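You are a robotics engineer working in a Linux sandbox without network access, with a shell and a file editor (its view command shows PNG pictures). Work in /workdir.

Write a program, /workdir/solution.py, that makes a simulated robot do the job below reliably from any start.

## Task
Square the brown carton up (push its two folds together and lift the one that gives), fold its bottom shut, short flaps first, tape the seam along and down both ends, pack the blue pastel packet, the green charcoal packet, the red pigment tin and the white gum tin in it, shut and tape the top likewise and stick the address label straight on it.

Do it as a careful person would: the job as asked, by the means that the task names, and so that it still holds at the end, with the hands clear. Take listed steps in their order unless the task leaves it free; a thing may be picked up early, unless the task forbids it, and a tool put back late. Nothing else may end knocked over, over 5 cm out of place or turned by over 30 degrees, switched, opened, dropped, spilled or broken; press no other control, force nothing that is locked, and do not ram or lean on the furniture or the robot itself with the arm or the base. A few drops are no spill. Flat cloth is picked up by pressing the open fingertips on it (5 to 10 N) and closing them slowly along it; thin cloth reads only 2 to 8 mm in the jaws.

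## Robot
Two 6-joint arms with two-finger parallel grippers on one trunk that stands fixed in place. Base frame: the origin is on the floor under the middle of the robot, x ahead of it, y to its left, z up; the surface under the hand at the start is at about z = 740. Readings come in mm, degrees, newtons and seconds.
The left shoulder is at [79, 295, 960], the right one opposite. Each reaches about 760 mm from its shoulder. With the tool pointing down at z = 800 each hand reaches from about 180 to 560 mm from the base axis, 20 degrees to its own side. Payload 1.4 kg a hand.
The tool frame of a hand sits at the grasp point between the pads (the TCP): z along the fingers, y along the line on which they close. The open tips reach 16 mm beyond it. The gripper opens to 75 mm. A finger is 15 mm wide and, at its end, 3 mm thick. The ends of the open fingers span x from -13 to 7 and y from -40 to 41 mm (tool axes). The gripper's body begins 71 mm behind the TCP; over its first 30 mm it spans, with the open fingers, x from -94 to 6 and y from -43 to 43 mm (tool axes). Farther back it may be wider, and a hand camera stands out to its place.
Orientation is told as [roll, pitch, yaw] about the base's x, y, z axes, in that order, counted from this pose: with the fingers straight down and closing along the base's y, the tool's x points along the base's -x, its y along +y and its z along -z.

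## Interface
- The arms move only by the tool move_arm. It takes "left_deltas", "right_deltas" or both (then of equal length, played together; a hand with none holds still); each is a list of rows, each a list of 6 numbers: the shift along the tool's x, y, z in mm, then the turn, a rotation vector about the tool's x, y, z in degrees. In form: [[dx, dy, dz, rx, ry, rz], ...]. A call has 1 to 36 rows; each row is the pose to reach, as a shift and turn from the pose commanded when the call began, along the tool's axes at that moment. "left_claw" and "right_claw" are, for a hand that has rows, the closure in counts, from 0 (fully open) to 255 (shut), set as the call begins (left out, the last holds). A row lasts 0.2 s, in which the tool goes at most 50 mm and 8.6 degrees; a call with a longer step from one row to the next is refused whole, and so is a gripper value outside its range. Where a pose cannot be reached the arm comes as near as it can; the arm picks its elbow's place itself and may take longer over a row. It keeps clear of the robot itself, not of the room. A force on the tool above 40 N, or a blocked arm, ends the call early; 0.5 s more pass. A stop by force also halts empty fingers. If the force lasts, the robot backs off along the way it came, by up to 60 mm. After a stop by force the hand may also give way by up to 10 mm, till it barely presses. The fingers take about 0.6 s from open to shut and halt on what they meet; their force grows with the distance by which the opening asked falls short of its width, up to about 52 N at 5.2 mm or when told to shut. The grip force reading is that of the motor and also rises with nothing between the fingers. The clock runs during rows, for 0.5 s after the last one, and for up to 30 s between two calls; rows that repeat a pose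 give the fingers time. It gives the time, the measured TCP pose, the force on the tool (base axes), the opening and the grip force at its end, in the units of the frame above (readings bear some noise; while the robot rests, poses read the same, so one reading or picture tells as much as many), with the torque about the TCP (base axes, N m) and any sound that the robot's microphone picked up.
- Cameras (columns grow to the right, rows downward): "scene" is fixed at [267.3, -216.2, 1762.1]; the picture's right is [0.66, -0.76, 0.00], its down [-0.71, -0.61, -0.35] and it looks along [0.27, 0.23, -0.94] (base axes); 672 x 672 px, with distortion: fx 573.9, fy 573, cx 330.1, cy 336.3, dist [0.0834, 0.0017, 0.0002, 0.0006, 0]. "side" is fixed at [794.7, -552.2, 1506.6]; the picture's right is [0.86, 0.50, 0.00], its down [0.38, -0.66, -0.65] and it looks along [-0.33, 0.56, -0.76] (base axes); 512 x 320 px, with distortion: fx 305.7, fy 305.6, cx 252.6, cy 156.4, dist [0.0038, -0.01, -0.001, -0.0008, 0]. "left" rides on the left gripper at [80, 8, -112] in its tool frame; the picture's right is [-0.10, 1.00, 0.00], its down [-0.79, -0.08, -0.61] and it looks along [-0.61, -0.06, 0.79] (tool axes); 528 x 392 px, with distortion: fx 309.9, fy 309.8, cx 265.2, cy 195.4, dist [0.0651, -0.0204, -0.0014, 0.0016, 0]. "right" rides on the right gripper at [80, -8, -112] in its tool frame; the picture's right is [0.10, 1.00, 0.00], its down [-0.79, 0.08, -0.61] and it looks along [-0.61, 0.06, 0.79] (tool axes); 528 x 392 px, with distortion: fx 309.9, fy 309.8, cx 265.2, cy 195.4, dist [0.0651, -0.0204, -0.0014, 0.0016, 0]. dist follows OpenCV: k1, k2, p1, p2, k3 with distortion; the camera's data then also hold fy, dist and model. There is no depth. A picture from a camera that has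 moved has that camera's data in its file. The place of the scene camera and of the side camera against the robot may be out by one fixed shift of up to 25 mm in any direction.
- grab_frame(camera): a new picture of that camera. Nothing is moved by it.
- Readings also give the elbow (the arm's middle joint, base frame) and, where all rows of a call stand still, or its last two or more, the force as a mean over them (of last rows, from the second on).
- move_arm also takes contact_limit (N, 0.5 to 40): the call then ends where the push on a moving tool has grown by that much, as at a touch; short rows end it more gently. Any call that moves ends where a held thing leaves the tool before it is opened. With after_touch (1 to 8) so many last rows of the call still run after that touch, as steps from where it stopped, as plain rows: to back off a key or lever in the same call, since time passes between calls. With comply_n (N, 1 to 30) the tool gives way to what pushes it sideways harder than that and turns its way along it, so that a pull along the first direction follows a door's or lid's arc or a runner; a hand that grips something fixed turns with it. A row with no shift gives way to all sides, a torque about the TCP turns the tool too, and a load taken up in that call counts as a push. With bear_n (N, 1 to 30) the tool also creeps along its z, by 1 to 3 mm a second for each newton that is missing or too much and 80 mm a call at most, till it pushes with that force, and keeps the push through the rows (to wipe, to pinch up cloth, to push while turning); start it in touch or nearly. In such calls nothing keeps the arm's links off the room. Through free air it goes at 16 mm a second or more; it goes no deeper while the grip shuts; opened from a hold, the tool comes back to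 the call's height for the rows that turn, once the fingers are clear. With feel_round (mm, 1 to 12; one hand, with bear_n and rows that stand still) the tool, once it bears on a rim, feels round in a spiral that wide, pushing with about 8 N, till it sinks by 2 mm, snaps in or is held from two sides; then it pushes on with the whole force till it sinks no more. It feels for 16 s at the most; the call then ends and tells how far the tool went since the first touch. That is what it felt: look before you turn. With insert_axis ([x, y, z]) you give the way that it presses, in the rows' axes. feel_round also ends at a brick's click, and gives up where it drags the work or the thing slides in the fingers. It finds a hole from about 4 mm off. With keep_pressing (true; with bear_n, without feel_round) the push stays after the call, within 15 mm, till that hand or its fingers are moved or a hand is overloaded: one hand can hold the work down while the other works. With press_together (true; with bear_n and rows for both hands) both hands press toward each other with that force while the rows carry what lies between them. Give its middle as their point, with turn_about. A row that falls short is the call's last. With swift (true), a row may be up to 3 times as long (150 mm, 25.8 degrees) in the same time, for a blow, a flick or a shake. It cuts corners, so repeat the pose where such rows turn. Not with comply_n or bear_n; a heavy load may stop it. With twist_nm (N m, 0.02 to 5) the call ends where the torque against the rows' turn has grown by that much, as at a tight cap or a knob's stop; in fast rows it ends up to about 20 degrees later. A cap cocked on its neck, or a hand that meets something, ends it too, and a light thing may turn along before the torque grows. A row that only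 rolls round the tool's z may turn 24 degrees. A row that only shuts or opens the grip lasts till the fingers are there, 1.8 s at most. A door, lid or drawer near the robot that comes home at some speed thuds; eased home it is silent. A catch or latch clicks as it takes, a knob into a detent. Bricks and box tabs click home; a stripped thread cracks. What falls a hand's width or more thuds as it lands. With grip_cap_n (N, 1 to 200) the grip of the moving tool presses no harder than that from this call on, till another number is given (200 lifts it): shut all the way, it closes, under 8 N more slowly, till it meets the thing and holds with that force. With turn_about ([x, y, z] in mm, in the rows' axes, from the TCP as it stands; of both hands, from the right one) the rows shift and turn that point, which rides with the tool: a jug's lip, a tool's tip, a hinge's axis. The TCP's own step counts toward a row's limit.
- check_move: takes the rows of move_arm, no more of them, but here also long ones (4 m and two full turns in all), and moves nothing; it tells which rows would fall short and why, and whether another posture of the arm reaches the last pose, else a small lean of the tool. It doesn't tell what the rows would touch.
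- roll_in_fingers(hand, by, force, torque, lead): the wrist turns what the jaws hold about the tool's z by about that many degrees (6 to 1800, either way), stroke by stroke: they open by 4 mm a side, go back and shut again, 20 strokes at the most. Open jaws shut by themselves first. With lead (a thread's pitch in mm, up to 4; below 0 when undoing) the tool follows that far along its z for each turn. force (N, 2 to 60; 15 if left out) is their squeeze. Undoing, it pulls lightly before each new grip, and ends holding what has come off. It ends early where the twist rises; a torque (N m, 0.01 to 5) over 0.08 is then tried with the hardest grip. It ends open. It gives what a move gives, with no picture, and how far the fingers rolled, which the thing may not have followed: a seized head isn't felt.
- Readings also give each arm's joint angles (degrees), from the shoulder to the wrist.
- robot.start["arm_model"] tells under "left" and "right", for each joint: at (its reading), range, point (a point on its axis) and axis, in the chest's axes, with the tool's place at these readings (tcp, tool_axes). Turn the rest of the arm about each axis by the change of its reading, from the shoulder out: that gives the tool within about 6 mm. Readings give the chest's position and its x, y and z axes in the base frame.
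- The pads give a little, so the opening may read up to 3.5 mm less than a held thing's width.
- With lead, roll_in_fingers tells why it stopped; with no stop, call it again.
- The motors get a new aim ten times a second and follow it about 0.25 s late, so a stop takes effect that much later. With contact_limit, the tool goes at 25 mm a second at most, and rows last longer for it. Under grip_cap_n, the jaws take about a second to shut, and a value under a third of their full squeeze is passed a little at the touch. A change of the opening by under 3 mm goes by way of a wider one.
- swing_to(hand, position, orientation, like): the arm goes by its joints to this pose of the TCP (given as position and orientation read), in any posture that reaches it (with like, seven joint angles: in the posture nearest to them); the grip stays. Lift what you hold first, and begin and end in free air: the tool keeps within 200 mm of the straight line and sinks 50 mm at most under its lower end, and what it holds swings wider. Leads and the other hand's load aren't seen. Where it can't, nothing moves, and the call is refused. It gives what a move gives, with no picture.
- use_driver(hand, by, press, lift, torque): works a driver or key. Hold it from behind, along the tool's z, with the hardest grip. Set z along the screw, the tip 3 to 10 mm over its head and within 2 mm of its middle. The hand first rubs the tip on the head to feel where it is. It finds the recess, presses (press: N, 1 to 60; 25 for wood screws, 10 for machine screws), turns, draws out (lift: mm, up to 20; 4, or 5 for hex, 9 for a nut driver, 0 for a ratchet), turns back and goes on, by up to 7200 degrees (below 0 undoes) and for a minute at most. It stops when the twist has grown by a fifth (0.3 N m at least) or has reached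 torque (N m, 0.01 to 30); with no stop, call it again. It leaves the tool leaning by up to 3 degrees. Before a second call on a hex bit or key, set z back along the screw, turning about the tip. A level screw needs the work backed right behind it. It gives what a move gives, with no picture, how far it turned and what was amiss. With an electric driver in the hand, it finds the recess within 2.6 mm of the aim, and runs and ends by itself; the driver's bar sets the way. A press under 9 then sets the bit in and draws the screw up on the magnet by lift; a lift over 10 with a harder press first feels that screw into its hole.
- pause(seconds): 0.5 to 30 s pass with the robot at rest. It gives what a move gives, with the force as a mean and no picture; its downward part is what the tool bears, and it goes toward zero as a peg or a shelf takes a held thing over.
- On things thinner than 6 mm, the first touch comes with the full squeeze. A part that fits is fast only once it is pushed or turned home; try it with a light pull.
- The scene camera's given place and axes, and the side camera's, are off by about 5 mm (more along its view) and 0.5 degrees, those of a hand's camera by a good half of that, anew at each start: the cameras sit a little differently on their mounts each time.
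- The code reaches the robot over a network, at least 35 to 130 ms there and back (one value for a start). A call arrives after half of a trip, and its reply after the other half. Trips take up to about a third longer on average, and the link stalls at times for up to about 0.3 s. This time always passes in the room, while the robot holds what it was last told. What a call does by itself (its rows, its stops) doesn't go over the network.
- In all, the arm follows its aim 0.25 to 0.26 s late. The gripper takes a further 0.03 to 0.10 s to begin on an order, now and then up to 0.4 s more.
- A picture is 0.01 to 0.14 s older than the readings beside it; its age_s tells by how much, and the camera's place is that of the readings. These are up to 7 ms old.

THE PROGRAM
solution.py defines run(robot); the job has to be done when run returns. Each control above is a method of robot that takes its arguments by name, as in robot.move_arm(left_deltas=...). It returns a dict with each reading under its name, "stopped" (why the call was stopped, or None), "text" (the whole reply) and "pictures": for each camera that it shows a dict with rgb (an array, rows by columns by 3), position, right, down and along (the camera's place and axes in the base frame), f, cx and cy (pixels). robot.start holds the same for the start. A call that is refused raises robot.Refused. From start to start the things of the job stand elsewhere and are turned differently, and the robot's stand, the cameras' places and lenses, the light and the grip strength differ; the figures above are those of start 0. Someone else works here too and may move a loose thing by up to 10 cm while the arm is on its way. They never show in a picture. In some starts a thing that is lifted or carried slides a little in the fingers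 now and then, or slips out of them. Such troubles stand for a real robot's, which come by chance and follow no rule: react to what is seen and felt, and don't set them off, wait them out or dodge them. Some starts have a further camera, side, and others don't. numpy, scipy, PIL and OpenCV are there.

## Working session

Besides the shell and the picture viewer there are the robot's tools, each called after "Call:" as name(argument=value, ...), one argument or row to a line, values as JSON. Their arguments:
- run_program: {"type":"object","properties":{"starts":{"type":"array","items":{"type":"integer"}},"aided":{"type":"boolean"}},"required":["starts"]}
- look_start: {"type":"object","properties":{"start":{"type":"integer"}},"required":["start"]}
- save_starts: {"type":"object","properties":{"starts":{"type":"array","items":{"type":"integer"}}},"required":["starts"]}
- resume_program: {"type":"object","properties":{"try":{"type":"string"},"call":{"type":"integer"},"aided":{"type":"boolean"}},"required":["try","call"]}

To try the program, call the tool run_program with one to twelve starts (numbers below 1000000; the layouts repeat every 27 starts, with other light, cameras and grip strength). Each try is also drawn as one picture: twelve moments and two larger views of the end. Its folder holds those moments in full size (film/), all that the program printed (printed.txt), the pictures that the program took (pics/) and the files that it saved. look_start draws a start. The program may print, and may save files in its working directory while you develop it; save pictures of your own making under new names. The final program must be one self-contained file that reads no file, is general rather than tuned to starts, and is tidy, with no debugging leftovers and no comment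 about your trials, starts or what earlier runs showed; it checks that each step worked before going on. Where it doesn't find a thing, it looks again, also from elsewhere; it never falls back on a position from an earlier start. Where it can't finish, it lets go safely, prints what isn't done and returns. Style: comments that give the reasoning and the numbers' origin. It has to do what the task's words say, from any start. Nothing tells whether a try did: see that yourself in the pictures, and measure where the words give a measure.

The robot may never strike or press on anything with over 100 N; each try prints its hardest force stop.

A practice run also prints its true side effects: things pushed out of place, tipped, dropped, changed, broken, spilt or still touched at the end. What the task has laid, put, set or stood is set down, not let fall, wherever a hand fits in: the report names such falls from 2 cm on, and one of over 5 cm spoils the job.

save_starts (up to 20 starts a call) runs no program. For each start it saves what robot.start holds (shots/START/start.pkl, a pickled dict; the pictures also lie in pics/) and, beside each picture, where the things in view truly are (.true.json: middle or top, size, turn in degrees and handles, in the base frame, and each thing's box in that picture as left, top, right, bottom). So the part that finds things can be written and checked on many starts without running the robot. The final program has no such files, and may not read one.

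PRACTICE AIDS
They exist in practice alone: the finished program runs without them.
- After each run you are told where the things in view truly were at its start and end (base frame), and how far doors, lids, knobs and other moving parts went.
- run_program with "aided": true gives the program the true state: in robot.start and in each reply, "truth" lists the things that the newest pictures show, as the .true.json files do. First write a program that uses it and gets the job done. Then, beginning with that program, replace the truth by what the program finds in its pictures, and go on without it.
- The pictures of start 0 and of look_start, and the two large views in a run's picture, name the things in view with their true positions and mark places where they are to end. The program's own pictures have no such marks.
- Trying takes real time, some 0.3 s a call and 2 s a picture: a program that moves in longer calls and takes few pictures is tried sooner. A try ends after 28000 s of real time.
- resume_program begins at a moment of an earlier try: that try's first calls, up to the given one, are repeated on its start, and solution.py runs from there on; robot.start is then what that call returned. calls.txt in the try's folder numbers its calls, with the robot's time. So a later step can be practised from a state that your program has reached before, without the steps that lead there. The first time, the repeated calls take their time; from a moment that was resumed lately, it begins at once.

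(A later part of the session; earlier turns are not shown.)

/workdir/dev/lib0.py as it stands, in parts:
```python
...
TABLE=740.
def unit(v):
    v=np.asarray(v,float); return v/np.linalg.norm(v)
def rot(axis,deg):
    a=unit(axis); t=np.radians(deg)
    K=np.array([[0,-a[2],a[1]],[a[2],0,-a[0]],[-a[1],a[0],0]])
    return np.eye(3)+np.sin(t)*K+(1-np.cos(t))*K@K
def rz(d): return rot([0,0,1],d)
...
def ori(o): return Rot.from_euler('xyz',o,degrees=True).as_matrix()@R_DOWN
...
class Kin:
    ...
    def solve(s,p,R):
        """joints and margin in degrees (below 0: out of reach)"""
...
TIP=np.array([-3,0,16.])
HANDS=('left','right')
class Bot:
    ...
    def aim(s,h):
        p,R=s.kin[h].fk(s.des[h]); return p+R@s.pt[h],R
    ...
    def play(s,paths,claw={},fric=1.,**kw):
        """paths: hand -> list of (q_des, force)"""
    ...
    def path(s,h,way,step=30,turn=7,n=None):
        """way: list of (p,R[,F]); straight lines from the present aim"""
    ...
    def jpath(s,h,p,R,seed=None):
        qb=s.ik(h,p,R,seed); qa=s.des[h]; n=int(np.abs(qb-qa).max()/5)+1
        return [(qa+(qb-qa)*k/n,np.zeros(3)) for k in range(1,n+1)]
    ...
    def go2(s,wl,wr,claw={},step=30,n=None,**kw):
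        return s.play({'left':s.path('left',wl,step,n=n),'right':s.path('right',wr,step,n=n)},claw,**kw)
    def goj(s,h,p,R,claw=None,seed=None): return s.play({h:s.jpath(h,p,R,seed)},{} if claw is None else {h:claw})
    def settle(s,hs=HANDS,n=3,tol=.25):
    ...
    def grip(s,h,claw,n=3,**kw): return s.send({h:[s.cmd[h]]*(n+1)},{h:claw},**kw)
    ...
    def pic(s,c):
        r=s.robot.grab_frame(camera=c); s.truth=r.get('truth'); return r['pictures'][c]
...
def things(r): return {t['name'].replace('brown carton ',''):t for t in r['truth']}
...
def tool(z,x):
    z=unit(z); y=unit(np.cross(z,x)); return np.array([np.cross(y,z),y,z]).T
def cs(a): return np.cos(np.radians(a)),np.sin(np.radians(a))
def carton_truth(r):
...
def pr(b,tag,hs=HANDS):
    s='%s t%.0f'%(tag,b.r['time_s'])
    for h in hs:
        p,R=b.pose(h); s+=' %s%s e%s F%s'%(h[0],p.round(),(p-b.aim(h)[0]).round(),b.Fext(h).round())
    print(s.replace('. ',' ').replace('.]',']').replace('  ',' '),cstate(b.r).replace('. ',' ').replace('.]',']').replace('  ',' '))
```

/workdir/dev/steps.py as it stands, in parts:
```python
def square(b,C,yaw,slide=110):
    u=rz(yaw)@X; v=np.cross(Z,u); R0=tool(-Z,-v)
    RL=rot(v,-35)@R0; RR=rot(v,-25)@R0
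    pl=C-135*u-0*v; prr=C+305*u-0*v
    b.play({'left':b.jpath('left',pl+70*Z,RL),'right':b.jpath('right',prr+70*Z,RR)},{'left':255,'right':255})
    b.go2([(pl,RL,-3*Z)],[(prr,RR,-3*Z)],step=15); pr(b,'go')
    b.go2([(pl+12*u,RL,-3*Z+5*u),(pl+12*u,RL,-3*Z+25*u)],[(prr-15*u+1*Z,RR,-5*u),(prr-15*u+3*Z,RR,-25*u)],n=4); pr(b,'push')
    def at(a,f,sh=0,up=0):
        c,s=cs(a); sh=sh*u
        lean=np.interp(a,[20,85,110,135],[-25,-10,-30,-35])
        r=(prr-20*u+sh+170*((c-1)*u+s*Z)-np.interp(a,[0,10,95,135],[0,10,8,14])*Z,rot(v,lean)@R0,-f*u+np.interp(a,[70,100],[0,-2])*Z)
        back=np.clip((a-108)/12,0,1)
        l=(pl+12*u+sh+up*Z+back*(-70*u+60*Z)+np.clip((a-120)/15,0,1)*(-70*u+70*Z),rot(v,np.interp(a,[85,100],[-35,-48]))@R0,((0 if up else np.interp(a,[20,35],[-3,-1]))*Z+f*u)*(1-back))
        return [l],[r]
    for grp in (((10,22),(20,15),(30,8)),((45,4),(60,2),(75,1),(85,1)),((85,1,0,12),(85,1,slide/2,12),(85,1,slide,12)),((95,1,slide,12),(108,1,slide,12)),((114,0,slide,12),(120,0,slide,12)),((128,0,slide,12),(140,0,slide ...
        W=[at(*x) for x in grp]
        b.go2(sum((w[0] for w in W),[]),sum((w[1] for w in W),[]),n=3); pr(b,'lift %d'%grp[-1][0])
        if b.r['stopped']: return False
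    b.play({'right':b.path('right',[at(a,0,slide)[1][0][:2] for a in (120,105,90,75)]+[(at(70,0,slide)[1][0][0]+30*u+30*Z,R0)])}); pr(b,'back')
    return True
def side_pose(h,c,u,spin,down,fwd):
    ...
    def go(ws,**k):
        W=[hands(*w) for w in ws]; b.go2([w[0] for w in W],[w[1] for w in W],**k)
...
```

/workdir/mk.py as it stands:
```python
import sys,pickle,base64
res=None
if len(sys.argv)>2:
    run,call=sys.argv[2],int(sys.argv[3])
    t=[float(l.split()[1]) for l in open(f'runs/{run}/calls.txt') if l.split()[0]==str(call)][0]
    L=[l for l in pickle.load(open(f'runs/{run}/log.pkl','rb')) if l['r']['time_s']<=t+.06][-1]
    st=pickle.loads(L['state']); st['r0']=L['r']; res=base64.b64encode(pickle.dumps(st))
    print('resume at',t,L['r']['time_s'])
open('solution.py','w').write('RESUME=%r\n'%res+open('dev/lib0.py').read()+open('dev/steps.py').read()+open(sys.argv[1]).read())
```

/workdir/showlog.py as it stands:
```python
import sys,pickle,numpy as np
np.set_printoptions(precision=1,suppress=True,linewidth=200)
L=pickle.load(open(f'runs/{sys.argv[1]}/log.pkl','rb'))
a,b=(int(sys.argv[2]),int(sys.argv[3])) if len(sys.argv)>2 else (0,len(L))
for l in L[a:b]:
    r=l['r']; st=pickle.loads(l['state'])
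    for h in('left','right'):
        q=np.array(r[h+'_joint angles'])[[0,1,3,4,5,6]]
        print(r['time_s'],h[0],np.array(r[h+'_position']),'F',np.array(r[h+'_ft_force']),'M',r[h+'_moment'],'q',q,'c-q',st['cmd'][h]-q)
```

```bash
cd /workdir && python3 - <<'E'
s=open('dev/steps.py').read()
s=s.replace("b.go2([(pl,RL,-3*Z)],[(prr,RR,-3*Z)],step=15); pr(b,'go')","b.go2([(pl+22*Z,RL)],[(prr+22*Z,RR)],step=15); b.go2([(pl+3*Z,RL,-2*Z)],[(prr+2*Z,RR,-2*Z)],n=6); pr(b,'go')")
s=s.replace('''    b.play({'right':b.path('right',[at(a,0,slide)[1][0][:2] for a in (120,105,90,75)]+[(at(70,0,slide)[1][0][0]+30*u+30*Z,R0)])}); pr(b,'back')
''','''    b.r=b.robot.pause(seconds=4)
    b.play({'right':b.path('right',[(at(a,0,slide)[1][0][0]+d*(u+.5*Z),at(a,0,slide)[1][0][1]) for a,d in ((120,0),(105,5),(90,15))]+[(at(80,0,slide)[1][0][0]+40*u+40*Z,R0)])}); pr(b,'back')
''')
s+='''def stand(b,c,u,S,u2,p0=30,p1=78):
    h='right'; v=np.cross(Z,u); b.pt[h]=np.zeros(3)
    sx=max((1,-1),key=lambda sx:b.kin[h].solve(c-122*v+87*Z,tool(rot(-u,p0)@v,sx*u))[1]+b.kin[h].solve(np.r_[S,1000.]+87*np.cross(Z,u2),tool(rot(-u2,p1)@np.cross(Z,u2),sx*u2))[1])
    R=tool(rot(-u,p0)@v,sx*u); P=c-122*v+87*Z
    b.goj(h,P-60*v+40*Z,R,claw=60); b.go(h,P-45*v+15*Z); b.settle(h,n=1); pr(b,'before flap',[h]); b.pic(h)
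    b.go(h,P+8*Z,step=12); pr(b,'at flap',[h])
    b.go(h,P+40*Z+10*v,claw=255,step=7); pr(b,'pinched %s'%b.r[h+'_opening'],[h]); b.pic(h)
    piv0=c+133*v-85*Z; piv1=np.r_[S,TABLE]-85*np.cross(Z,u2)
    def at(th):
        t=np.clip((th-10)/70,0,1); ut=unit(u+(u2-u)*t); vt=np.cross(Z,ut); Q=rot(-ut,th); pitch=min(p1,th+p0-10*t)
        z=rot(-ut,pitch)@vt
        return piv0+(piv1-piv0)*t+Q@(-183.5*vt+172*Z)-72*z,tool(z,sx*ut)
    for grp in((10,20),(30,40),(50,60),(70,80),(90,)):
        b.play({h:b.path(h,[at(t) for t in grp],step=15)}); pr(b,'stand %d'%grp[-1],[h])
    b.grip(h,100); pr(b,'open',[h])
    p,R=b.aim(h); b.go(h,p-45*R[:,2],step=15); pr(b,'off',[h]); b.pt[h]=TIP.copy()
'''
open('dev/steps.py','w').write(s)
E
cat > dev/e7.py <<'E'
def main(b):
    c=things(b.r)['brown carton']; C=np.array(c['centre']); C[2]=TABLE
    if not square(b,C,c['yaw'],110): return
    b.goj('left',[330,150,950],ori([0,-20,-60]))
    c,R=carton_truth(b.r); u=R[:,0].copy(); u[2]=0
    stand(b,c,unit(u),(390,-110),rz(15)@-Y); b.pic('side')
E
python3 mk.py dev/e7.py
```

```text
(no output)
```

Call:
run_program(
  starts=[6],
  aided=true,
)

```text
start 6: the program ran to its end; ended at 54 s after 28 calls; force stops 0; side effects: none; picture: runs/013_start6/film.png
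truly, at the start (base frame, mm): brown carton middle [455.0, -65.0, 742.0], turned -90.0 degrees; blue pastel packet middle [427.0, 185.0, 752.0], turned 106.0 degrees; brown carton inside top [410.0, -65.0, 828.0], turned -90.0 degrees; green charcoal packet middle [335.0, 150.0, 751.0], turned -94.0 degrees; red pigment tin middle [531.0, 276.0, 761.0], turned -90.0 degrees; white gum tin middle [603.0, 266.0, 758.0], turned -108.0 degrees; address label middle [620.0, 155.0, 815.0], turned -90.0 degrees; brown carton left bottom flap middle [365.0, -30.0, 749.0], turned to 0.0 degrees (shut 90.0, open 0.0); brown carton front bottom flap middle [361.0, -65.0, 742.0], turned to 0.0 degrees (shut 90.0, open 0.0); brown carton back bottom flap middle [361.0, -235.0, 752.0], turned to 0.0 degrees (shut 90.0, open 0.0); brown carton left wall middle [455.0, -30.0, 749.0], turned to 2.0 degrees (shut 90.0, open 0.0); brown carton right bottom flap middle [365.0, -270.0, 745.0], turned to -0.0 degrees (shut 90.0, open 0.0); brown carton back wall middle [455.0, -235.0, 752.0], turned to 178.0 degrees (shut 90.0, open 0.0); label feeder middle [646.0, 155.0, 777.0], turned -90.0 degrees; brown carton right wall middle [455.0, -270.0, 745.0], turned to 2.0 degrees (shut 90.0, open 0.0); brown carton left top flap middle [545.0, -30.0, 749.0], turned to 0.0 degrees (shut 90.0, open 0.0)
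truly, at the end (base frame, mm): brown carton middle [327.0, -138.0, 876.0], turned -67.0 degrees; blue pastel packet middle [427.0, 185.0, 752.0], turned 106.0 degrees; brown carton inside top [407.0, -104.0, 921.0], turned -67.0 degrees; green charcoal packet middle [335.0, 150.0, 751.0], turned -94.0 degrees; red pigment tin middle [531.0, 276.0, 761.0], turned -90.0 degrees; white gum tin middle [603.0, 266.0, 758.0], turned -108.0 degrees; address label middle [620.0, 155.0, 815.0], turned -90.0 degrees; brown carton back bottom flap middle [488.0, -76.0, 970.0], turned to 1.8 degrees (shut 90.0, open 0.0); brown carton left bottom flap middle [362.0, 6.0, 966.0], turned to -0.0 degrees (shut 90.0, open 0.0); brown carton right bottom flap middle [455.0, -219.0, 966.0], turned to -0.0 degrees (shut 90.0, open 0.0); brown carton front bottom flap middle [328.0, -137.0, 970.0], turned to 0.5 degrees (shut 90.0, open 0.0); brown carton back wall middle [490.0, -76.0, 876.0], turned to 91.9 degrees (shut 90.0, open 0.0); brown carton left wall middle [362.0, 6.0, 876.0], turned to 88.1 degrees (shut 90.0, open 0.0); brown carton right wall middle [455.0, -219.0, 876.0], turned to 88.1 degrees (shut 90.0, open 0.0); brown carton left top flap middle [362.0, 5.0, 787.0], turned to 0.8 degrees (shut 90.0, open 0.0); brown carton back top flap middle [489.0, -76.0, 783.0], turned to 0.2 degrees (shut 90.0, open 0.0)
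truly, parts that move: brown carton left bottom flap turns from 90 (shut) to 0 (open) degrees: 0 at the start, 0 to 0 on the way, -0 at the end; brown carton front bottom flap turns from 90 (shut) to 0 (open) degrees: 0 at the start, 0 to 0.5 on the way, 0.5 at the end; brown carton back bottom flap turns from 90 (shut) to 0 (open) degrees: 0 at the start, -19.8 to 14.6 on the way, 1.8 at the end; brown carton left wall turns from 90 (shut) to 0 (open) degrees: 2 at the start, 2 to 135 on the way, 88.1 at the end; brown carton right bottom flap turns from 90 (shut) to 0 (open) degrees: -0 at the start, -0 to -0 on the way, -0 at the end; brown carton back wall turns from 90 (shut) to 0 (open) degrees: 178 at the start, 45 to 178 on the way, 91.9 at the end; brown carton right wall turns from 90 (shut) to 0 (open) degrees: 2 at the start, 2 to 135 on the way, 88.1 at the end; brown carton left top flap turns from 90 (shut) to 0 (open) degrees: 0 at the start, 0 to 2.7 on the way, 0.8 at the end
 4 -11] F[-1 2 3] r[ 458 -210 875] e[-5 -8 3] F[1 2 0] c [ 458 -115 812] u [ 2 -99 13] v [100  2 -0] lw=126 rw=126
UNREACHABLE right [ 460.2 -196.2  868.4] [-32.   -1.3  -0. ] [ 24.6  59.   44.8  88.  119.3  28.5] 17
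UNREACHABLE right [ 457.6 -190.8  864.7] [-32.8  -0.7   0. ] [ 25.5  60.9  42.6  88.  119.5  29.6] 35
UNREACHABLE right [ 455.  -185.3  861. ] [-33.6   0.    0. ] [ 26.3  62.9  40.   88.  119.7  30.7] 55
UNREACHABLE right [ 455.  -176.8  852.4] [-34.1   0.    0. ] [ 27.3  65.6  36.9  88.  119.8  32. ] 67
UNREACHABLE right [ 455.  -168.3  843.9] [-34.5   0.    0. ] [ 28.3  68.8  32.8  88.  119.9  33.2] 84
UNREACHABLE right [ 455.  -159.8  835.3] [-35.   0.   0.] [ 29.3  72.9  27.   88.  120.   34.4] 110
lift 140 t23 l[452 99 857] e[ -3 11 -25] F[-1 -0 4] r[ 482 -161 845] e[-11 -23 27] F[ 2 3 -7] c [474 -78 820] u [ -1 -99 14] v [99 1 11] lw=135 rw=135
UNREACHABLE right [ 464.6 -188.3  861.1] [-31.4  -2.4  -0.1] [ 25.2  60.2  43.6  88.  119.1  29.2] 7
UNREACHABLE right [ 455.  -205.   875.5] [-32.   0.   0.] [ 23.7  57.3  46.7  88.  119.   27.4] 21
back t30 l[451 95 874] e[-4 7 -8] F[ 0 -1 1] r[ 457 -363 942] e[ 2 -4 2] F[-1 1 -1] c [ 463 -132 829] u [ -1 -100  0] v [100 -1  0] lw=90 rw=90
before flap t40 r[ 296 -128 934] e[0 3 3] F[ 3 -0 -2] c [ 463 -132 829] u [ -1 -100  -0] v [100 -1  0] lw=90 rw=90
at flap t41 r[ 340 -134 924] e[-0 -3 0] F[ 4 1 -1] c [ 463 -132 829] u [ -1 -100  -0] v [100 -1  0] lw=90 rw=90
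pinched 2.9 t43 r[ 354 -133 965] e[ 3 -1 10] F[ 1 -0 -3] c [ 462 -133 837] u [ -5 -100  -1] v [ 99 -5 -11] bbf=-20 lw=87 rw=87
stand 20 t45 r[ 403 -136 1031] e[10 2 10] F[-2 -0 -4] c [ 462 -129 876] u [ -1 -100  -1] v [ 88 -1 -47] bbf=-15 lw=87 rw=87
stand 40 t47 r[ 422 -137 1063] e[9 3 5] F[-3 -1 -1] c [ 426 -127 897] u [  7 -100  -1] v [ 65  5 -75] bbf=-12 lw=86 rw=86
UNREACHABLE right [ 431.6 -124.6 1056.3] [-12.    0.  100.6] [ 32.8  28.5  52.   88.   94.5 -68.3] 4
stand 60 t48 r[ 445 -120 1063] e[12 3 7] F[-3 -1 -0] c [ 415 -117 900] u [ 16 -99 -0] v [ 46  8 -88] bbf=-10 lw=87 rw=87
stand 80 t50 r[ 445 -98 1045] e[19 2 24] F[-3 1 -3] c [ 411 -107 892] u [ 24 -97  0] v [ 33  8 -94] lw=92 rw=92
stand 90 t51 r[ 482 -82 1019] e[22 9 25] F[-1 -1 -6] c [436 -96 883] u [ 27 -96 -0] v [ 13  4 -99] bbf=15 lw=94 rw=94
open t52 r[ 472 -84 1002] e[13 7 8] F[-0 -0 -3] c [ 412 -105 878] u [ 39 -92  0] v [  2  1 -100] bbf=2 lw=88 rw=88
off t54 r[ 457 -93 1044] e[6 1 6] F[-2 -0 2] c [ 409 -107 876] u [ 38 -93  0] v [ -0  -0 -100] bbf=2 lw=88 rw=88
```

```bash
cd /workdir
cat >> dev/steps.py <<'E'
SG={'left':-1,'right':1}
def vee(h,u,lean,fwd):
    f=np.cross(Z,u); z=unit(-Z-SG[h]*np.tan(np.radians(lean))*u+np.tan(np.radians(fwd))*f)
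    return tool(z,SG[h]*u)
def fold_short(b,c,u,amax=140):
    f=np.cross(Z,u)
    def at(h,a,out=0,rho=62):
        n=-SG[h]*u; co,si=cs(a); fw=np.interp(a,[0,120],[25,12]) if h=='right' else 5
        return (c+47*Z-121.75*n+rho*(si*n+co*Z)+(5+out)*(-co*n+si*Z)+.8*fw*f,vee(h,u,35,fw))
    b.play({h:b.jpath(h,at(h,0,70)[0]+50*Z,at(h,0)[1]) for h in HANDS},{h:255 for h in HANDS})
    b.go2([at('left',0,30)],[at('right',0,30)]); b.settle(n=1); pr(b,'beside')
    for grp in((0,15,30),(45,60),(75,90),(105,120),(130,amax)):
        b.go2([at('left',a) for a in grp],[at('right',a) for a in grp],n=3); pr(b,'short %d'%grp[-1])
    b.r=b.robot.pause(seconds=4); pr(b,'held'); b.pic('side')
    b.go2(*[[at(h,a,o) for a,o in((120,0),(100,5),(80,10),(60,25))] for h in HANDS],n=2); pr(b,'released')
    b.go2(*[[(at(h,0,10)[0]+70*Z,vee(h,u,35,30 if h=='right' else 10))] for h in HANDS]); pr(b,'up')
def fold_long(b,c,u):
    f=np.cross(Z,u)
    def at(h,a,out=0,rho=58):
        n=-SG[h]*f; co,si=cs(a); du=np.interp(a,[35,80],[0,55])
        return (c+50.5*Z-86.75*n+rho*(si*n+co*Z)+(5+out)*(-co*n+si*Z)+SG[h]*du*u,vee(h,u,40,np.interp(a,[0,90],[28,22]) if h=='right' else 5))
    b.go2(*[[(at(h,0,35)[0]+60*Z+SG[h]*60*u,at(h,0)[1]),(at(h,0,35)[0]+60*Z,at(h,0)[1])] for h in HANDS])
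    b.go2([at('left',0,30)],[at('right',0,30)]); b.settle(n=1); pr(b,'beside')
    for grp in((0,15,30),(45,60),(75,90)):
        b.go2([at('left',a) for a in grp],[at('right',a) for a in grp],n=3); pr(b,'long %d'%grp[-1])
    b.go2(*[[at(h,90)+(-4*Z,)] for h in HANDS],n=3); pr(b,'pressed'); b.pic('side')
E
cat > dev/e8.py <<'E'
def main(b):
    b.pic('side'); b.r['truth']=b.truth
    c,R=carton_truth(b.r); u=R[:,0].copy(); u[2]=0; u=unit(u)
    fold_short(b,c,u)
    c,R=carton_truth(b.r); u=R[:,0].copy(); u[2]=0; u=unit(u)
    fold_long(b,c,u)
E
tail -3 runs/013_start6/calls.txt; python3 mk.py dev/e8.py 013_start6 27
```

```text
26 52.2 s move_arm
27 53.7 s move_arm
28 53.9 s grab_frame
resume at 53.7 53.7
```

Call:
resume_program(
  try="013_start6",
  call=27,
  aided=true,
)

```text
start 6: the program ran to its end; ended at 90 s after 20 calls; force stops 0; side effects: parcel front bottom is still touched; parcel back bottom is still touched; picture: runs/014_start6/film.png
truly, at the start (base frame, mm): brown carton middle [455.0, -65.0, 742.0], turned -90.0 degrees; blue pastel packet middle [427.0, 185.0, 752.0], turned 106.0 degrees; brown carton inside top [410.0, -65.0, 828.0], turned -90.0 degrees; green charcoal packet middle [335.0, 150.0, 751.0], turned -94.0 degrees; red pigment tin middle [531.0, 276.0, 761.0], turned -90.0 degrees; white gum tin middle [603.0, 266.0, 758.0], turned -108.0 degrees; address label middle [620.0, 155.0, 815.0], turned -90.0 degrees; brown carton left bottom flap middle [365.0, -30.0, 749.0], turned to 0.0 degrees (shut 90.0, open 0.0); brown carton front bottom flap middle [361.0, -65.0, 742.0], turned to 0.0 degrees (shut 90.0, open 0.0); brown carton back bottom flap middle [361.0, -235.0, 752.0], turned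 to 0.0 degrees (shut 90.0, open 0.0); brown carton left wall middle [455.0, -30.0, 749.0], turned to 2.0 degrees (shut 90.0, open 0.0); brown carton right bottom flap middle [365.0, -270.0, 745.0], turned to -0.0 degrees (shut 90.0, open 0.0); brown carton back wall middle [455.0, -235.0, 752.0], turned to 178.0 degrees (shut 90.0, open 0.0); label feeder middle [646.0, 155.0, 777.0], turned -90.0 degrees; brown carton right wall middle [455.0, -270.0, 745.0], turned to 2.0 degrees (shut 90.0, open 0.0); brown carton left top flap middle [545.0, -30.0, 749.0], turned to 0.0 degrees (shut 90.0, open 0.0)
truly, at the end (base frame, mm): brown carton middle [334.0, -122.0, 876.0], turned -87.0 degrees; blue pastel packet middle [427.0, 185.0, 752.0], turned 106.0 degrees; brown carton inside top [421.0, -117.0, 921.0], turned -87.0 degrees; green charcoal packet middle [335.0, 150.0, 751.0], turned -94.0 degrees; red pigment tin middle [531.0, 276.0, 761.0], turned -90.0 degrees; white gum tin middle [603.0, 266.0, 758.0], turned -108.0 degrees; address label middle [620.0, 155.0, 815.0], turned -90.0 degrees; brown carton front bottom flap middle [338.0, -122.0, 970.0], turned to 4.1 degrees (shut 90.0, open 0.0); brown carton back bottom flap middle [504.0, -113.0, 970.0], turned to 5.7 degrees (shut 90.0, open 0.0); brown carton left bottom flap middle [416.0, -34.0, 943.0], turned to 62.7 degrees (shut 90.0, open 0.0); brown carton back wall middle [508.0, -113.0, 876.0], turned to 90.4 degrees (shut 90.0, open 0.0); brown carton right bottom flap middle [426.0, -198.0, 936.0], turned to 73.0 degrees (shut 90.0, open 0.0); brown carton left wall middle [415.0, 4.0, 876.0], turned to 89.6 degrees (shut 90.0, open 0.0); brown carton front top flap middle [333.0, -122.0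, 783.0], turned to -1.3 degrees (shut 90.0, open 0.0); brown carton right wall middle [428.0, -239.0, 876.0], turned to 89.6 degrees (shut 90.0, open 0.0); brown carton left top flap middle [415.0, 4.0, 787.0], turned to 0.8 degrees (shut 90.0, open 0.0)
truly, parts that move: brown carton left bottom flap turns from 90 (shut) to 0 (open) degrees: 0 at the start, 0 to 107.8 on the way, 62.7 at the end; brown carton front bottom flap turns from 90 (shut) to 0 (open) degrees: 0 at the start, 0 to 6 on the way, 4.1 at the end; brown carton back bottom flap turns from 90 (shut) to 0 (open) degrees: 0 at the start, -19.8 to 14.6 on the way, 5.7 at the end; brown carton left wall turns from 90 (shut) to 0 (open) degrees: 2 at the start, 2 to 135 on the way, 89.6 at the end; brown carton right bottom flap turns from 90 (shut) to 0 (open) degrees: -0 at the start, -0 to 124.3 on the way, 73 at the end; brown carton back wall turns from 90 (shut) to 0 (open) degrees: 178 at the start, 45 to 178 on the way, 90.4 at the end; brown carton right wall turns from 90 (shut) to 0 (open) degrees: 2 at the start, 2 to 135 on the way, 89.6 at the end; brown carton left top flap turns from 90 (shut) to 0 (open) degrees: 0 at the start, 0 to 2.7 on the way, 0.8 at the end
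 lw=90 rbf=16 rw=90
short 60 t64 l[385 -26 956] e[-1 14 -3] F[ 0 -3 -0] r[ 472 -178 970] e[ 23 -11 11] F[-1 4 -6] c [ 411 -108 877] u [ 40 -92 -0] v [ -0  -0 -100] bbf=2 lbf=49 lw=90 rbf=47 rw=90
short 90 t66 l[392 -40 934] e[ 2 10 6] F[ 3 -5 -8] r[ 467 -164 945] e[24 -7 16] F[-1 3 -7] c [ 412 -108 876] u [ 40 -92  0] v [  0  0 -100] bbf=2 lbf=76 lw=90 rbf=77 rw=90
short 120 t67 l[400 -52 917] e[12 -7 20] F[-0 -1 -3] r[ 462 -158 911] e[20 6 14] F[-1 -1 -4] c [ 412 -108 876] u [ 40 -92  0] v [  0  -0 -100] bbf=2 lbf=93 lw=90 rbf=110 rw=90
short 140 t69 l[397 -51 900] e[ 14 -17 21] F[-1 2 -1] r[ 455 -160 892] e[ 8 16 13] F[-0 -3 0] c [ 412 -108 877] u [ 40 -92  0] v [  0  0 -100] bbf=2 lbf=108 lw=90 rbf=123 rw=90
held t74 l[397 -50 900] e[ 14 -17 21] F[-1 2 -1] r[ 455 -160 891] e[ 8 16 12] F[-0 -3 0] c [ 412 -108 877] u [ 40 -92  0] v [  0  0 -100] bbf=2 lbf=108 lw=90 rbf=124 rw=90
released t76 l[384 -32 983] e[ 3 -4 2] F[-3 4 6] r[ 459 -172 982] e[5 7 2] F[-4 -4 8] c [ 412 -108 877] u [ 40 -92  0] v [  0  -0 -100] bbf=2 lbf=63 lw=89 rbf=73 rw=89
up t78 l[ 365  17 1058] e[ 4 -5 3] F[-3 4 5] r[ 484 -224 1058] e[6 3 3] F[-6 -3 8] c [ 412 -108 877] u [ 40 -92  0] v [  0  -0 -100] bbf=2 lbf=63 lw=89 rbf=73 rw=89
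STOPPED stopped in row 8 (left hand): the arm was blocked (arm near the other arm); the commanded pose is now the measured one
STOPPED stopped in row 3 (right hand): the arm was blocked; the commanded pose is now the measured one
beside t82 l[ 296 -150 1010] e[0 0 0] F[-1 1 1] r[525 -68 995] e[ 0 -1 -1] F[-1 -1 0] c [ 412 -108 876] u [ 40 -92 -0] v [ -0  0 -100] bbf=2 lbf=63 lw=89 rbf=73 rw=89
long 30 t84 l[ 334 -143 990] e[-21 -10 10] F[ 4 -1 -4] r[ 491 -76 1001] e[22 7 21] F[-3 -1 -1] c [ 399 -110 876] u [ 40 -92 -0] v [ -0  -0 -100] bbf=4 btf=2 fbf=6 lbf=63 lw=90 rbf=73 rw=90
long 60 t86 l[ 338 -130 991] e[-26 -34 31] F[ 5 4 -3] r[ 496 -96 1001] e[36 25 41] F[-6 -6 -3] c [ 408 -110 876] u [ 24 -97 -0] v [  0  0 -100] bbf=6 fbf=4 lbf=63 lw=90 rbf=73 rw=90
long 90 t88 l[ 342 -103 968] e[-22 -34 36] F[ 5 3 -3] r[ 511 -118 999] e[51 30 67] F[-5 -4 -8] c [ 420 -118 876] u [  7 -100  0] v [ -0  -0 -100] bbf=6 btf=3 fbf=4 ftf=-2 lbf=63 lw=89 rbf=73 rw=89
STOPPED stopped in row 3 (right hand): the arm was blocked (hand on something outside); the commanded pose is now the measured one
pressed t90 l[337 -83 946] e[-0 -0 -0] F[-1 1 1] r[ 516 -115 1003] e[-0 0 -0] F[-1 -1 0] c [ 421 -117 876] u [  6 -100  -0] v [ -0  0 -100] bbf=6 fbf=4 lbf=63 lw=90 rbf=73 rw=90
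```

View /workdir/runs/014_start6/film.png

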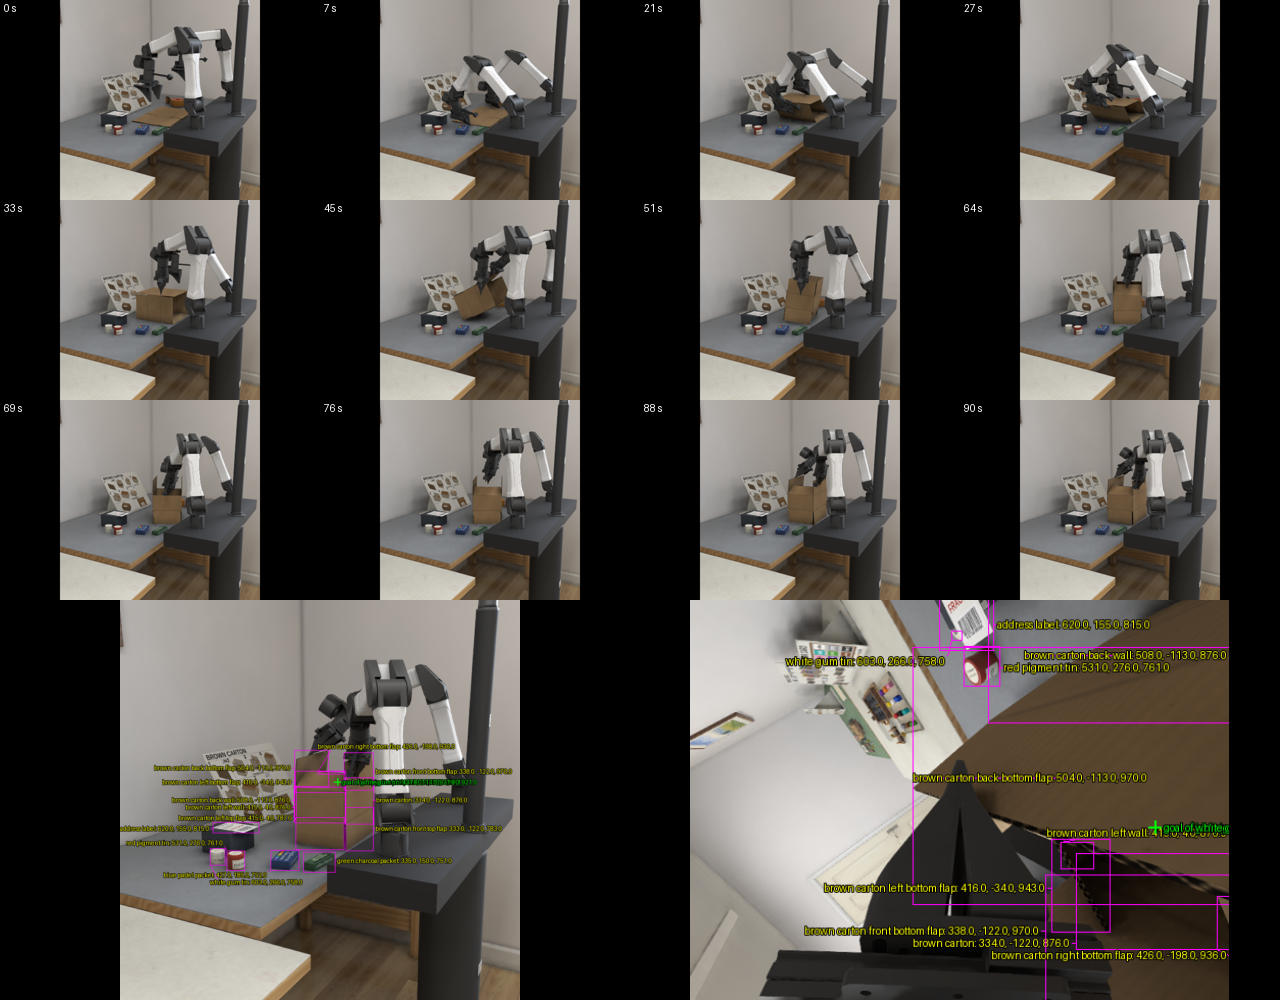

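```bash
cd /workdir && head -4 runs/014_start6/printed.txt; ls runs/014_start6/pics; cat runs/014_start6/calls.txt | tail -22; python3 showlog.py 014_start6 0 22
```

```text
UNREACHABLE right [ 501.  -281.9 1035.4] [-28.9 -29.1 127.1] [  -8.1   30.6   56.9   88.    50.  -118. ] 84
UNREACHABLE right [ 496.2 -271.4 1017.7] [-26.9 -31.  121.8] [  -6.4   27.    66.2   81.4   50.1 -118. ] 6
UNREACHABLE right [ 491.1 -258.1 1001.6] [-28.  -30.  124.5] [  -4.6   24.4   74.    75.3   50.3 -118. ] 12
UNREACHABLE right [ 486.  -244.8  985.4] [-28.9 -29.1 127.1] [  -2.9   22.3   80.8   69.7   50.5 -118. ] 17
037_side.json
037_side.png
050_side.json
050_side.png
062_side.json
062_side.png
26 52.2 s move_arm
27 53.7 s move_arm
28 53.9 s grab_frame
29 56.9 s move_arm
30 58.1 s move_arm
31 59.2 s move_arm
32 61.7 s move_arm
33 63.6 s move_arm
34 65.5 s move_arm
35 67.3 s move_arm
36 69.2 s move_arm
37 73.9 s pause
38 74.0 s grab_frame
39 76.3 s move_arm
40 77.8 s move_arm
41 80.1 s move_arm
42 81.6 s move_arm
43 84.1 s move_arm
44 86.2 s move_arm
45 88.0 s move_arm
46 89.8 s move_arm
47 89.9 s grab_frame
53.7 l [326.1 157.4 966.5] F [ 2.4 -0.4  0.9] M [-0.06, 0.01, 0.01] q [ 26.8  -1.1 108.4  55.7  79.4 -32. ] c-q [ 0.1 -1.1  1.1  0.5  0.6 -0.6]
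53.7 r [ 456.8  -93.3 1043.7] F [-4.7 -3.7 -3.2] M [0.07, -0.03, 0.04] q [ 34.4  35.3  44.6  86.6  94.1 -70.7] c-q [ 0.4  1.1 -0.3  1.1  0.8  0.9]
56.9 l [ 331.9   87.1 1047. ] F [ 0.2  0.  -2.6] M [0.07, -0.04, -0.05] q [ 34.6  -4.5  97.5  54.4  75.2 -30.4] c-q [ 0.2 -0.8 -1.1 -0.6 -0.9  0.5]
56.9 r [ 504.3 -290.2 1033.8] F [ 5.6 -1.9  3.2] M [-0.07, 0.01, -0.05] q [  -8.3   30.2   57.3   86.5   51.1 -116.2] c-q [-0.3 -1.4  0.3  1.2 -1.9 -1.5]
58.1 l [346.6  53.1 994.4] F [ 0.8 -0.1  2. ] M [0.04, 0.06, -0.06] q [ 38.2   2.7 102.1  43.5  77.2 -27.7] c-q [ 0.5  0.7  1.1 -2.2  1.   1.2]
58.1 r [ 483.7 -248.9  983.2] F [ 5.5 -1.6  1.7] M [0.06, 0.06, -0.04] q [  -3.4   22.5   80.7   70.1   50.4 -117.1] c-q [ 0.6 -1.9  0.8 -2.1  0.9 -0.6]
59.2 l [351.7  49.3 997.5] F [ 4.2 -1.6  0.9] M [0.03, 0.04, -0.06] q [ 38.3   2.4 102.3  41.5  77.6 -27.2] c-q [ 0.4 -1.7  1.3 -1.5  0.6  0.7]
59.2 r [ 490.2 -244.6  987.2] F [ 5.1 -2.2  1.6] M [0.03, 0.07, 0.0] q [  -2.7   21.7   81.4   67.4   50.6 -117.1] c-q [ 0.4 -1.1  0.1  0.2  0.7 -2.7]
61.7 l [368.3   8.  985.2] F [-4.5  7.3 -0.6] M [0.03, 0.02, -0.06] q [ 42.4  13.4  91.4  43.8  81.4 -23.5] c-q [ 0.9  1.6 -1.4 -4.3 -0.7  1. ]
61.7 r [ 481.5 -204.8  987.9] F [ 6.4 -4.7  1.8] M [0.02, -0.03, 0.03] q [   5.    16.9   87.6   59.2   55.9 -107.9] c-q [ 1.7 -0.9  0.8  2.5 -2.6 -1. ]
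63.6 l [379.1 -16.5 967.9] F [-4.6  6.3  1. ] M [0.0, 0.01, -0.05] q [ 43.9  18.3  89.4  39.9  82.  -22.3] c-q [ 0.9  1.8 -1.3 -3.8 -0.5  1. ]
63.6 r [ 471.6 -178.2  969.8] F [ 1.6 -5.   3.8] M [0.04, 0.0, 0.04] q [   8.9   17.4   90.4   56.2   56.3 -103.8] c-q [ 1.5  1.6  1.3  2.3 -2.1 -0.8]
65.5 l [386.5 -29.7 945.9] F [-0.9  3.   7.4] M [0.08, 0.01, -0.06] q [ 44.6  21.   91.2  34.1  82.4 -21.8] c-q [ 0.8  2.1  1.2 -4.  -0.5  1. ]
65.5 r [ 466.7 -164.5  944.6] F [ 1.9 -3.1  5.7] M [-0.03, -0.02, 0.03] q [  10.8   19.3   93.1   53.    56.3 -102.1] c-q [ 1.2  2.1  1.7  2.2 -1.6 -0.7]
67.3 l [394.  -40.9 927.7] F [ 2.7 -2.6  3.2] M [0.02, 0.04, 0.08] q [ 44.4  21.1  97.6  22.7  81.  -22.2] c-q [ 0.1  0.1  1.5  0.3 -1.  -0.6]
67.3 r [ 461.6 -158.3  910.6] F [0.2 0.4 4.1] M [-0.01, -0.06, -0.02] q [  10.7   23.8   94.4   51.9   53.3 -103.3] c-q [-0.1  1.9  1.2  2.2  1.5 -2.4]
69.2 l [391.5 -39.3 910.1] F [ 3.9 -4.9  2.1] M [0.0, -0.02, 0.06] q [ 44.2  20.9 102.8  16.5  80.  -22.7] c-q [-0.4 -0.8  2.1  1.9 -0.4 -0.7]
69.2 r [ 454.9 -159.8  892. ] F [-0.3  2.3  3.5] M [-0.05, 0.04, -0.05] q [   9.9   26.    95.6   51.9   51.5 -105.5] c-q [-1.2  1.8  1.1  0.3  1.5 -2.4]
76.3 l [378.8 -21.7 993.7] F [-1.6 -0.6 -1.9] M [-0.03, -0.07, 0.06] q [ 43.7  16.1  87.8  40.4  80.  -22.7] c-q [-0.2 -1.1 -1.   1.6 -0.6 -0.9]
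76.3 r [ 458.9 -171.6  982.3] F [ 0.3  1.3 -2.5] M [0.0, 0.0, -0.04] q [   8.5   18.7   85.7   64.3   52.4 -105.4] c-q [-0.6 -1.3 -1.4  2.6 -0.2 -3.2]
77.8 l [ 358.2   26.8 1069.2] F [ 0.6  0.1 -2.5] M [-0.08, -0.03, 0.03] q [ 42.4   5.5  83.9  53.4  83.1 -26.3] c-q [-0.3 -1.  -1.1  1.8  1.1 -1.1]
77.8 r [ 484.3 -223.5 1058.2] F [ 0.7  0.9 -3. ] M [-0.01, -0.01, -0.06] q [   0.4   16.1   74.6   71.7   51.  -113.9] c-q [-0.8 -1.2 -1.2  2.4 -1.8 -3.4]
80.1 l [ 275.5 -113.9 1044.3] F [ 1.6 -4.1  3.3] M [-0.02, 0.0, 0.07] q [63.6 18.  75.  48.  91.6 -5.7] c-q [  0.6  10.1 -15.3   4.4   1.4   1.3]
80.1 r [ 547.   -82.6 1038.6] F [-5.5 -0.7 -3.3] M [0.04, -0.01, -0.03] q [ 16.5  41.6  41.2  73.5  51.1 -97.4] c-q [ 4.  -5.3  5.6 -5.3  1.6  3.4]
81.6 l [ 290.4 -138.2 1019.5] F [ 0.2 -0.4 -0.7] M [-0.05, -0.05, 0.01] q [63.5 21.2 77.8 39.  92.  -6.3] c-q [-0.5  4.4  0.8 -3.4  0.6 -0.3]
81.6 r [525.4 -67.6 995.4] F [-5.8 -0.5 -2. ] M [0.02, -0.05, -0.03] q [ 18.8  33.7  64.3  58.2  51.  -96.8] c-q [ 1.6 -2.6  4.8 -7.1  1.7  2.7]
84.1 l [ 329.3 -130.7  999.9] F [-4.3 -0.7  3.9] M [0.07, 0.02, 0.09] q [ 56.8  24.7  76.9  37.3  83.7 -10.6] c-q [-1.6  2.7  0.2 -2.   2.1 -2. ]
84.1 r [ 491.   -76.4 1001. ] F [7.5 1.  3.6] M [-0.11, 0.07, -0.05] q [ 19.1  20.2  85.2  45.5  51.2 -97.1] c-q [ 0.1 -1.5  2.5  2.  -0.8  0.4]
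86.2 l [ 333.6 -117.4 1000.1] F [-3.8 -9.   5.4] M [0.13, -0.03, 0.17] q [ 54.   19.2  87.1  28.4  78.2 -13. ] c-q [-2.8  0.3  2.2  0.4  5.1 -2.6]
86.2 r [ 495.9  -95.9 1000.9] F [5.4 5.  5.4] M [-0.01, 0.05, -0.19] q [  15.1   18.6   89.3   43.1   46.6 -103.8] c-q [-1.   1.4  3.4  8.4  1.8  0.9]
88.0 l [337.2 -90.2 976.3] F [-4.9 -5.9  6.5] M [0.28, -0.16, 0.24] q [ 51.5  14.9  98.4  21.   77.1 -15.3] c-q [-2.7  1.2  2.   0.4  4.7 -2.2]
88.0 r [ 511.2 -117.8  999.1] F [ 4.5  4.1 11.1] M [0.02, 0.16, -0.18] q [  11.1   19.3   90.5   41.    43.5 -109.5] c-q [-0.9  3.1  4.5  9.4  3.9  1.3]
89.8 l [332.4 -70.5 955.5] F [-0.3  1.1  0.2] M [-0.04, -0.13, 0.03] q [ 50.7  14.8 100.7  23.5  77.7 -15.7] c-q [-1.9  2.6  0.8  0.9  4.3 -1.7]
89.8 r [ 515.6 -115.3 1002.9] F [0.3 0.  0.3] M [0.02, 0.07, -0.01] q [  11.    19.3   90.7   39.    42.7 -109.7] c-q [-0.8  4.3  5.2 12.8  6.5  1.8]
```

```bash
cd /workdir
python3 - <<'E'
s=open('/workdir/dev/steps.py').read()
i=s.index('def vee(')
s=s[:i]+'''def vee(h,u,lean,fwd,twist=0):
    f=np.cross(Z,u); z=unit(-Z-SG[h]*np.tan(np.radians(lean))*u+np.tan(np.radians(fwd))*f)
    return tool(z,rz(-SG[h]*twist)@(SG[h]*u))
def fold_short(b,c,u,amax=145,hold=12):
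    f=np.cross(Z,u)
    def at(h,a,out=0,F=0):
        n=-SG[h]*u; co,si=cs(a); fw=np.interp(a,[0,120],[25,10]) if h=='right' else 5; rho=np.interp(a,[60,130],[62,56]); nn=-co*n+si*Z
        return (c+47*Z-121.75*n+rho*(si*n+co*Z)+(5+out)*nn+(.8*fw-15*(h=='right'))*f,vee(h,u,np.interp(a,[0,130],[35,28]),fw,30*(h=='right')),-F*nn)
    b.play({h:b.jpath(h,at(h,0,70)[0]+50*Z,at(h,0)[1]) for h in HANDS},{h:255 for h in HANDS})
    b.go2([at('left',0,30)],[at('right',0,30)]); pr(b,'beside')
    for grp in((0,15,30),(45,60,75,90),(105,120),(130,amax)):
        b.go2(*[[at(h,a,0,min(3,a/15)) for a in grp] for h in HANDS],n=3); pr(b,'short %d'%grp[-1])
    b.r=b.robot.pause(seconds=hold); pr(b,'held'); b.pic('side')
    b.go2(*[[at(h,a,o) for a,o in((120,0),(100,5),(80,10),(60,25))] for h in HANDS],n=2); pr(b,'released')
    b.go2(*[[(at(h,0,10)[0]+70*Z,vee(h,u,35,30 if h=='right' else 10,30*(h=='right')))] for h in HANDS]); pr(b,'up')
def fold_long(b,c,u,hold=15):
    f=np.cross(Z,u)
    def at(h,a,out=0,F=0,rho=58):
        n=SG[h]*f; co,si=cs(a); du=np.interp(a,[30,80],[22,60]); nn=-co*n+si*Z
        return (c+50.5*Z-86.75*n+rho*(si*n+co*Z)+(5+out)*nn+SG[h]*du*u,vee(h,u,40,15,20) if h=='left' else vee(h,u,30,20,40),-F*nn)
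    b.go2(*[[(at(h,0,35)[0]+60*Z+SG[h]*60*u,at(h,0)[1]),(at(h,0,35)[0]+60*Z,at(h,0)[1])] for h in HANDS])
    b.go2([at('left',0,30)],[at('right',0,30)]); pr(b,'beside')
    for grp in((0,15,30),(45,60),(75,90)):
        b.go2(*[[at(h,a,0,min(3,a/15)) for a in grp] for h in HANDS],n=3); pr(b,'long %d'%grp[-1])
        if b.r['stopped']: return
    b.go2(*[[at(h,90,0,6)] for h in HANDS],n=3); pr(b,'pressed'); b.pic('side')
    b.r=b.robot.pause(seconds=hold); pr(b,'held')
    b.go2(*[[at(h,70,10),at(h,45,25)] for h in HANDS],n=3); pr(b,'released')
    b.r=b.robot.pause(seconds=5); pr(b,'later'); b.pic('side')
'''
open('/workdir/dev/steps.py','w').write(s)
s=open('/workdir/dev/e8.py').read().replace("    b.pic('side'); b.r['truth']=b.truth\n","    b.pic('side'); b.r['truth']=b.truth\n    for h in HANDS: b.off[h]*=0\n")
open('/workdir/dev/e8.py','w').write(s)
E
python3 mk.py dev/e8.py 013_start6 27
```

```text
resume at 53.7 53.7
```

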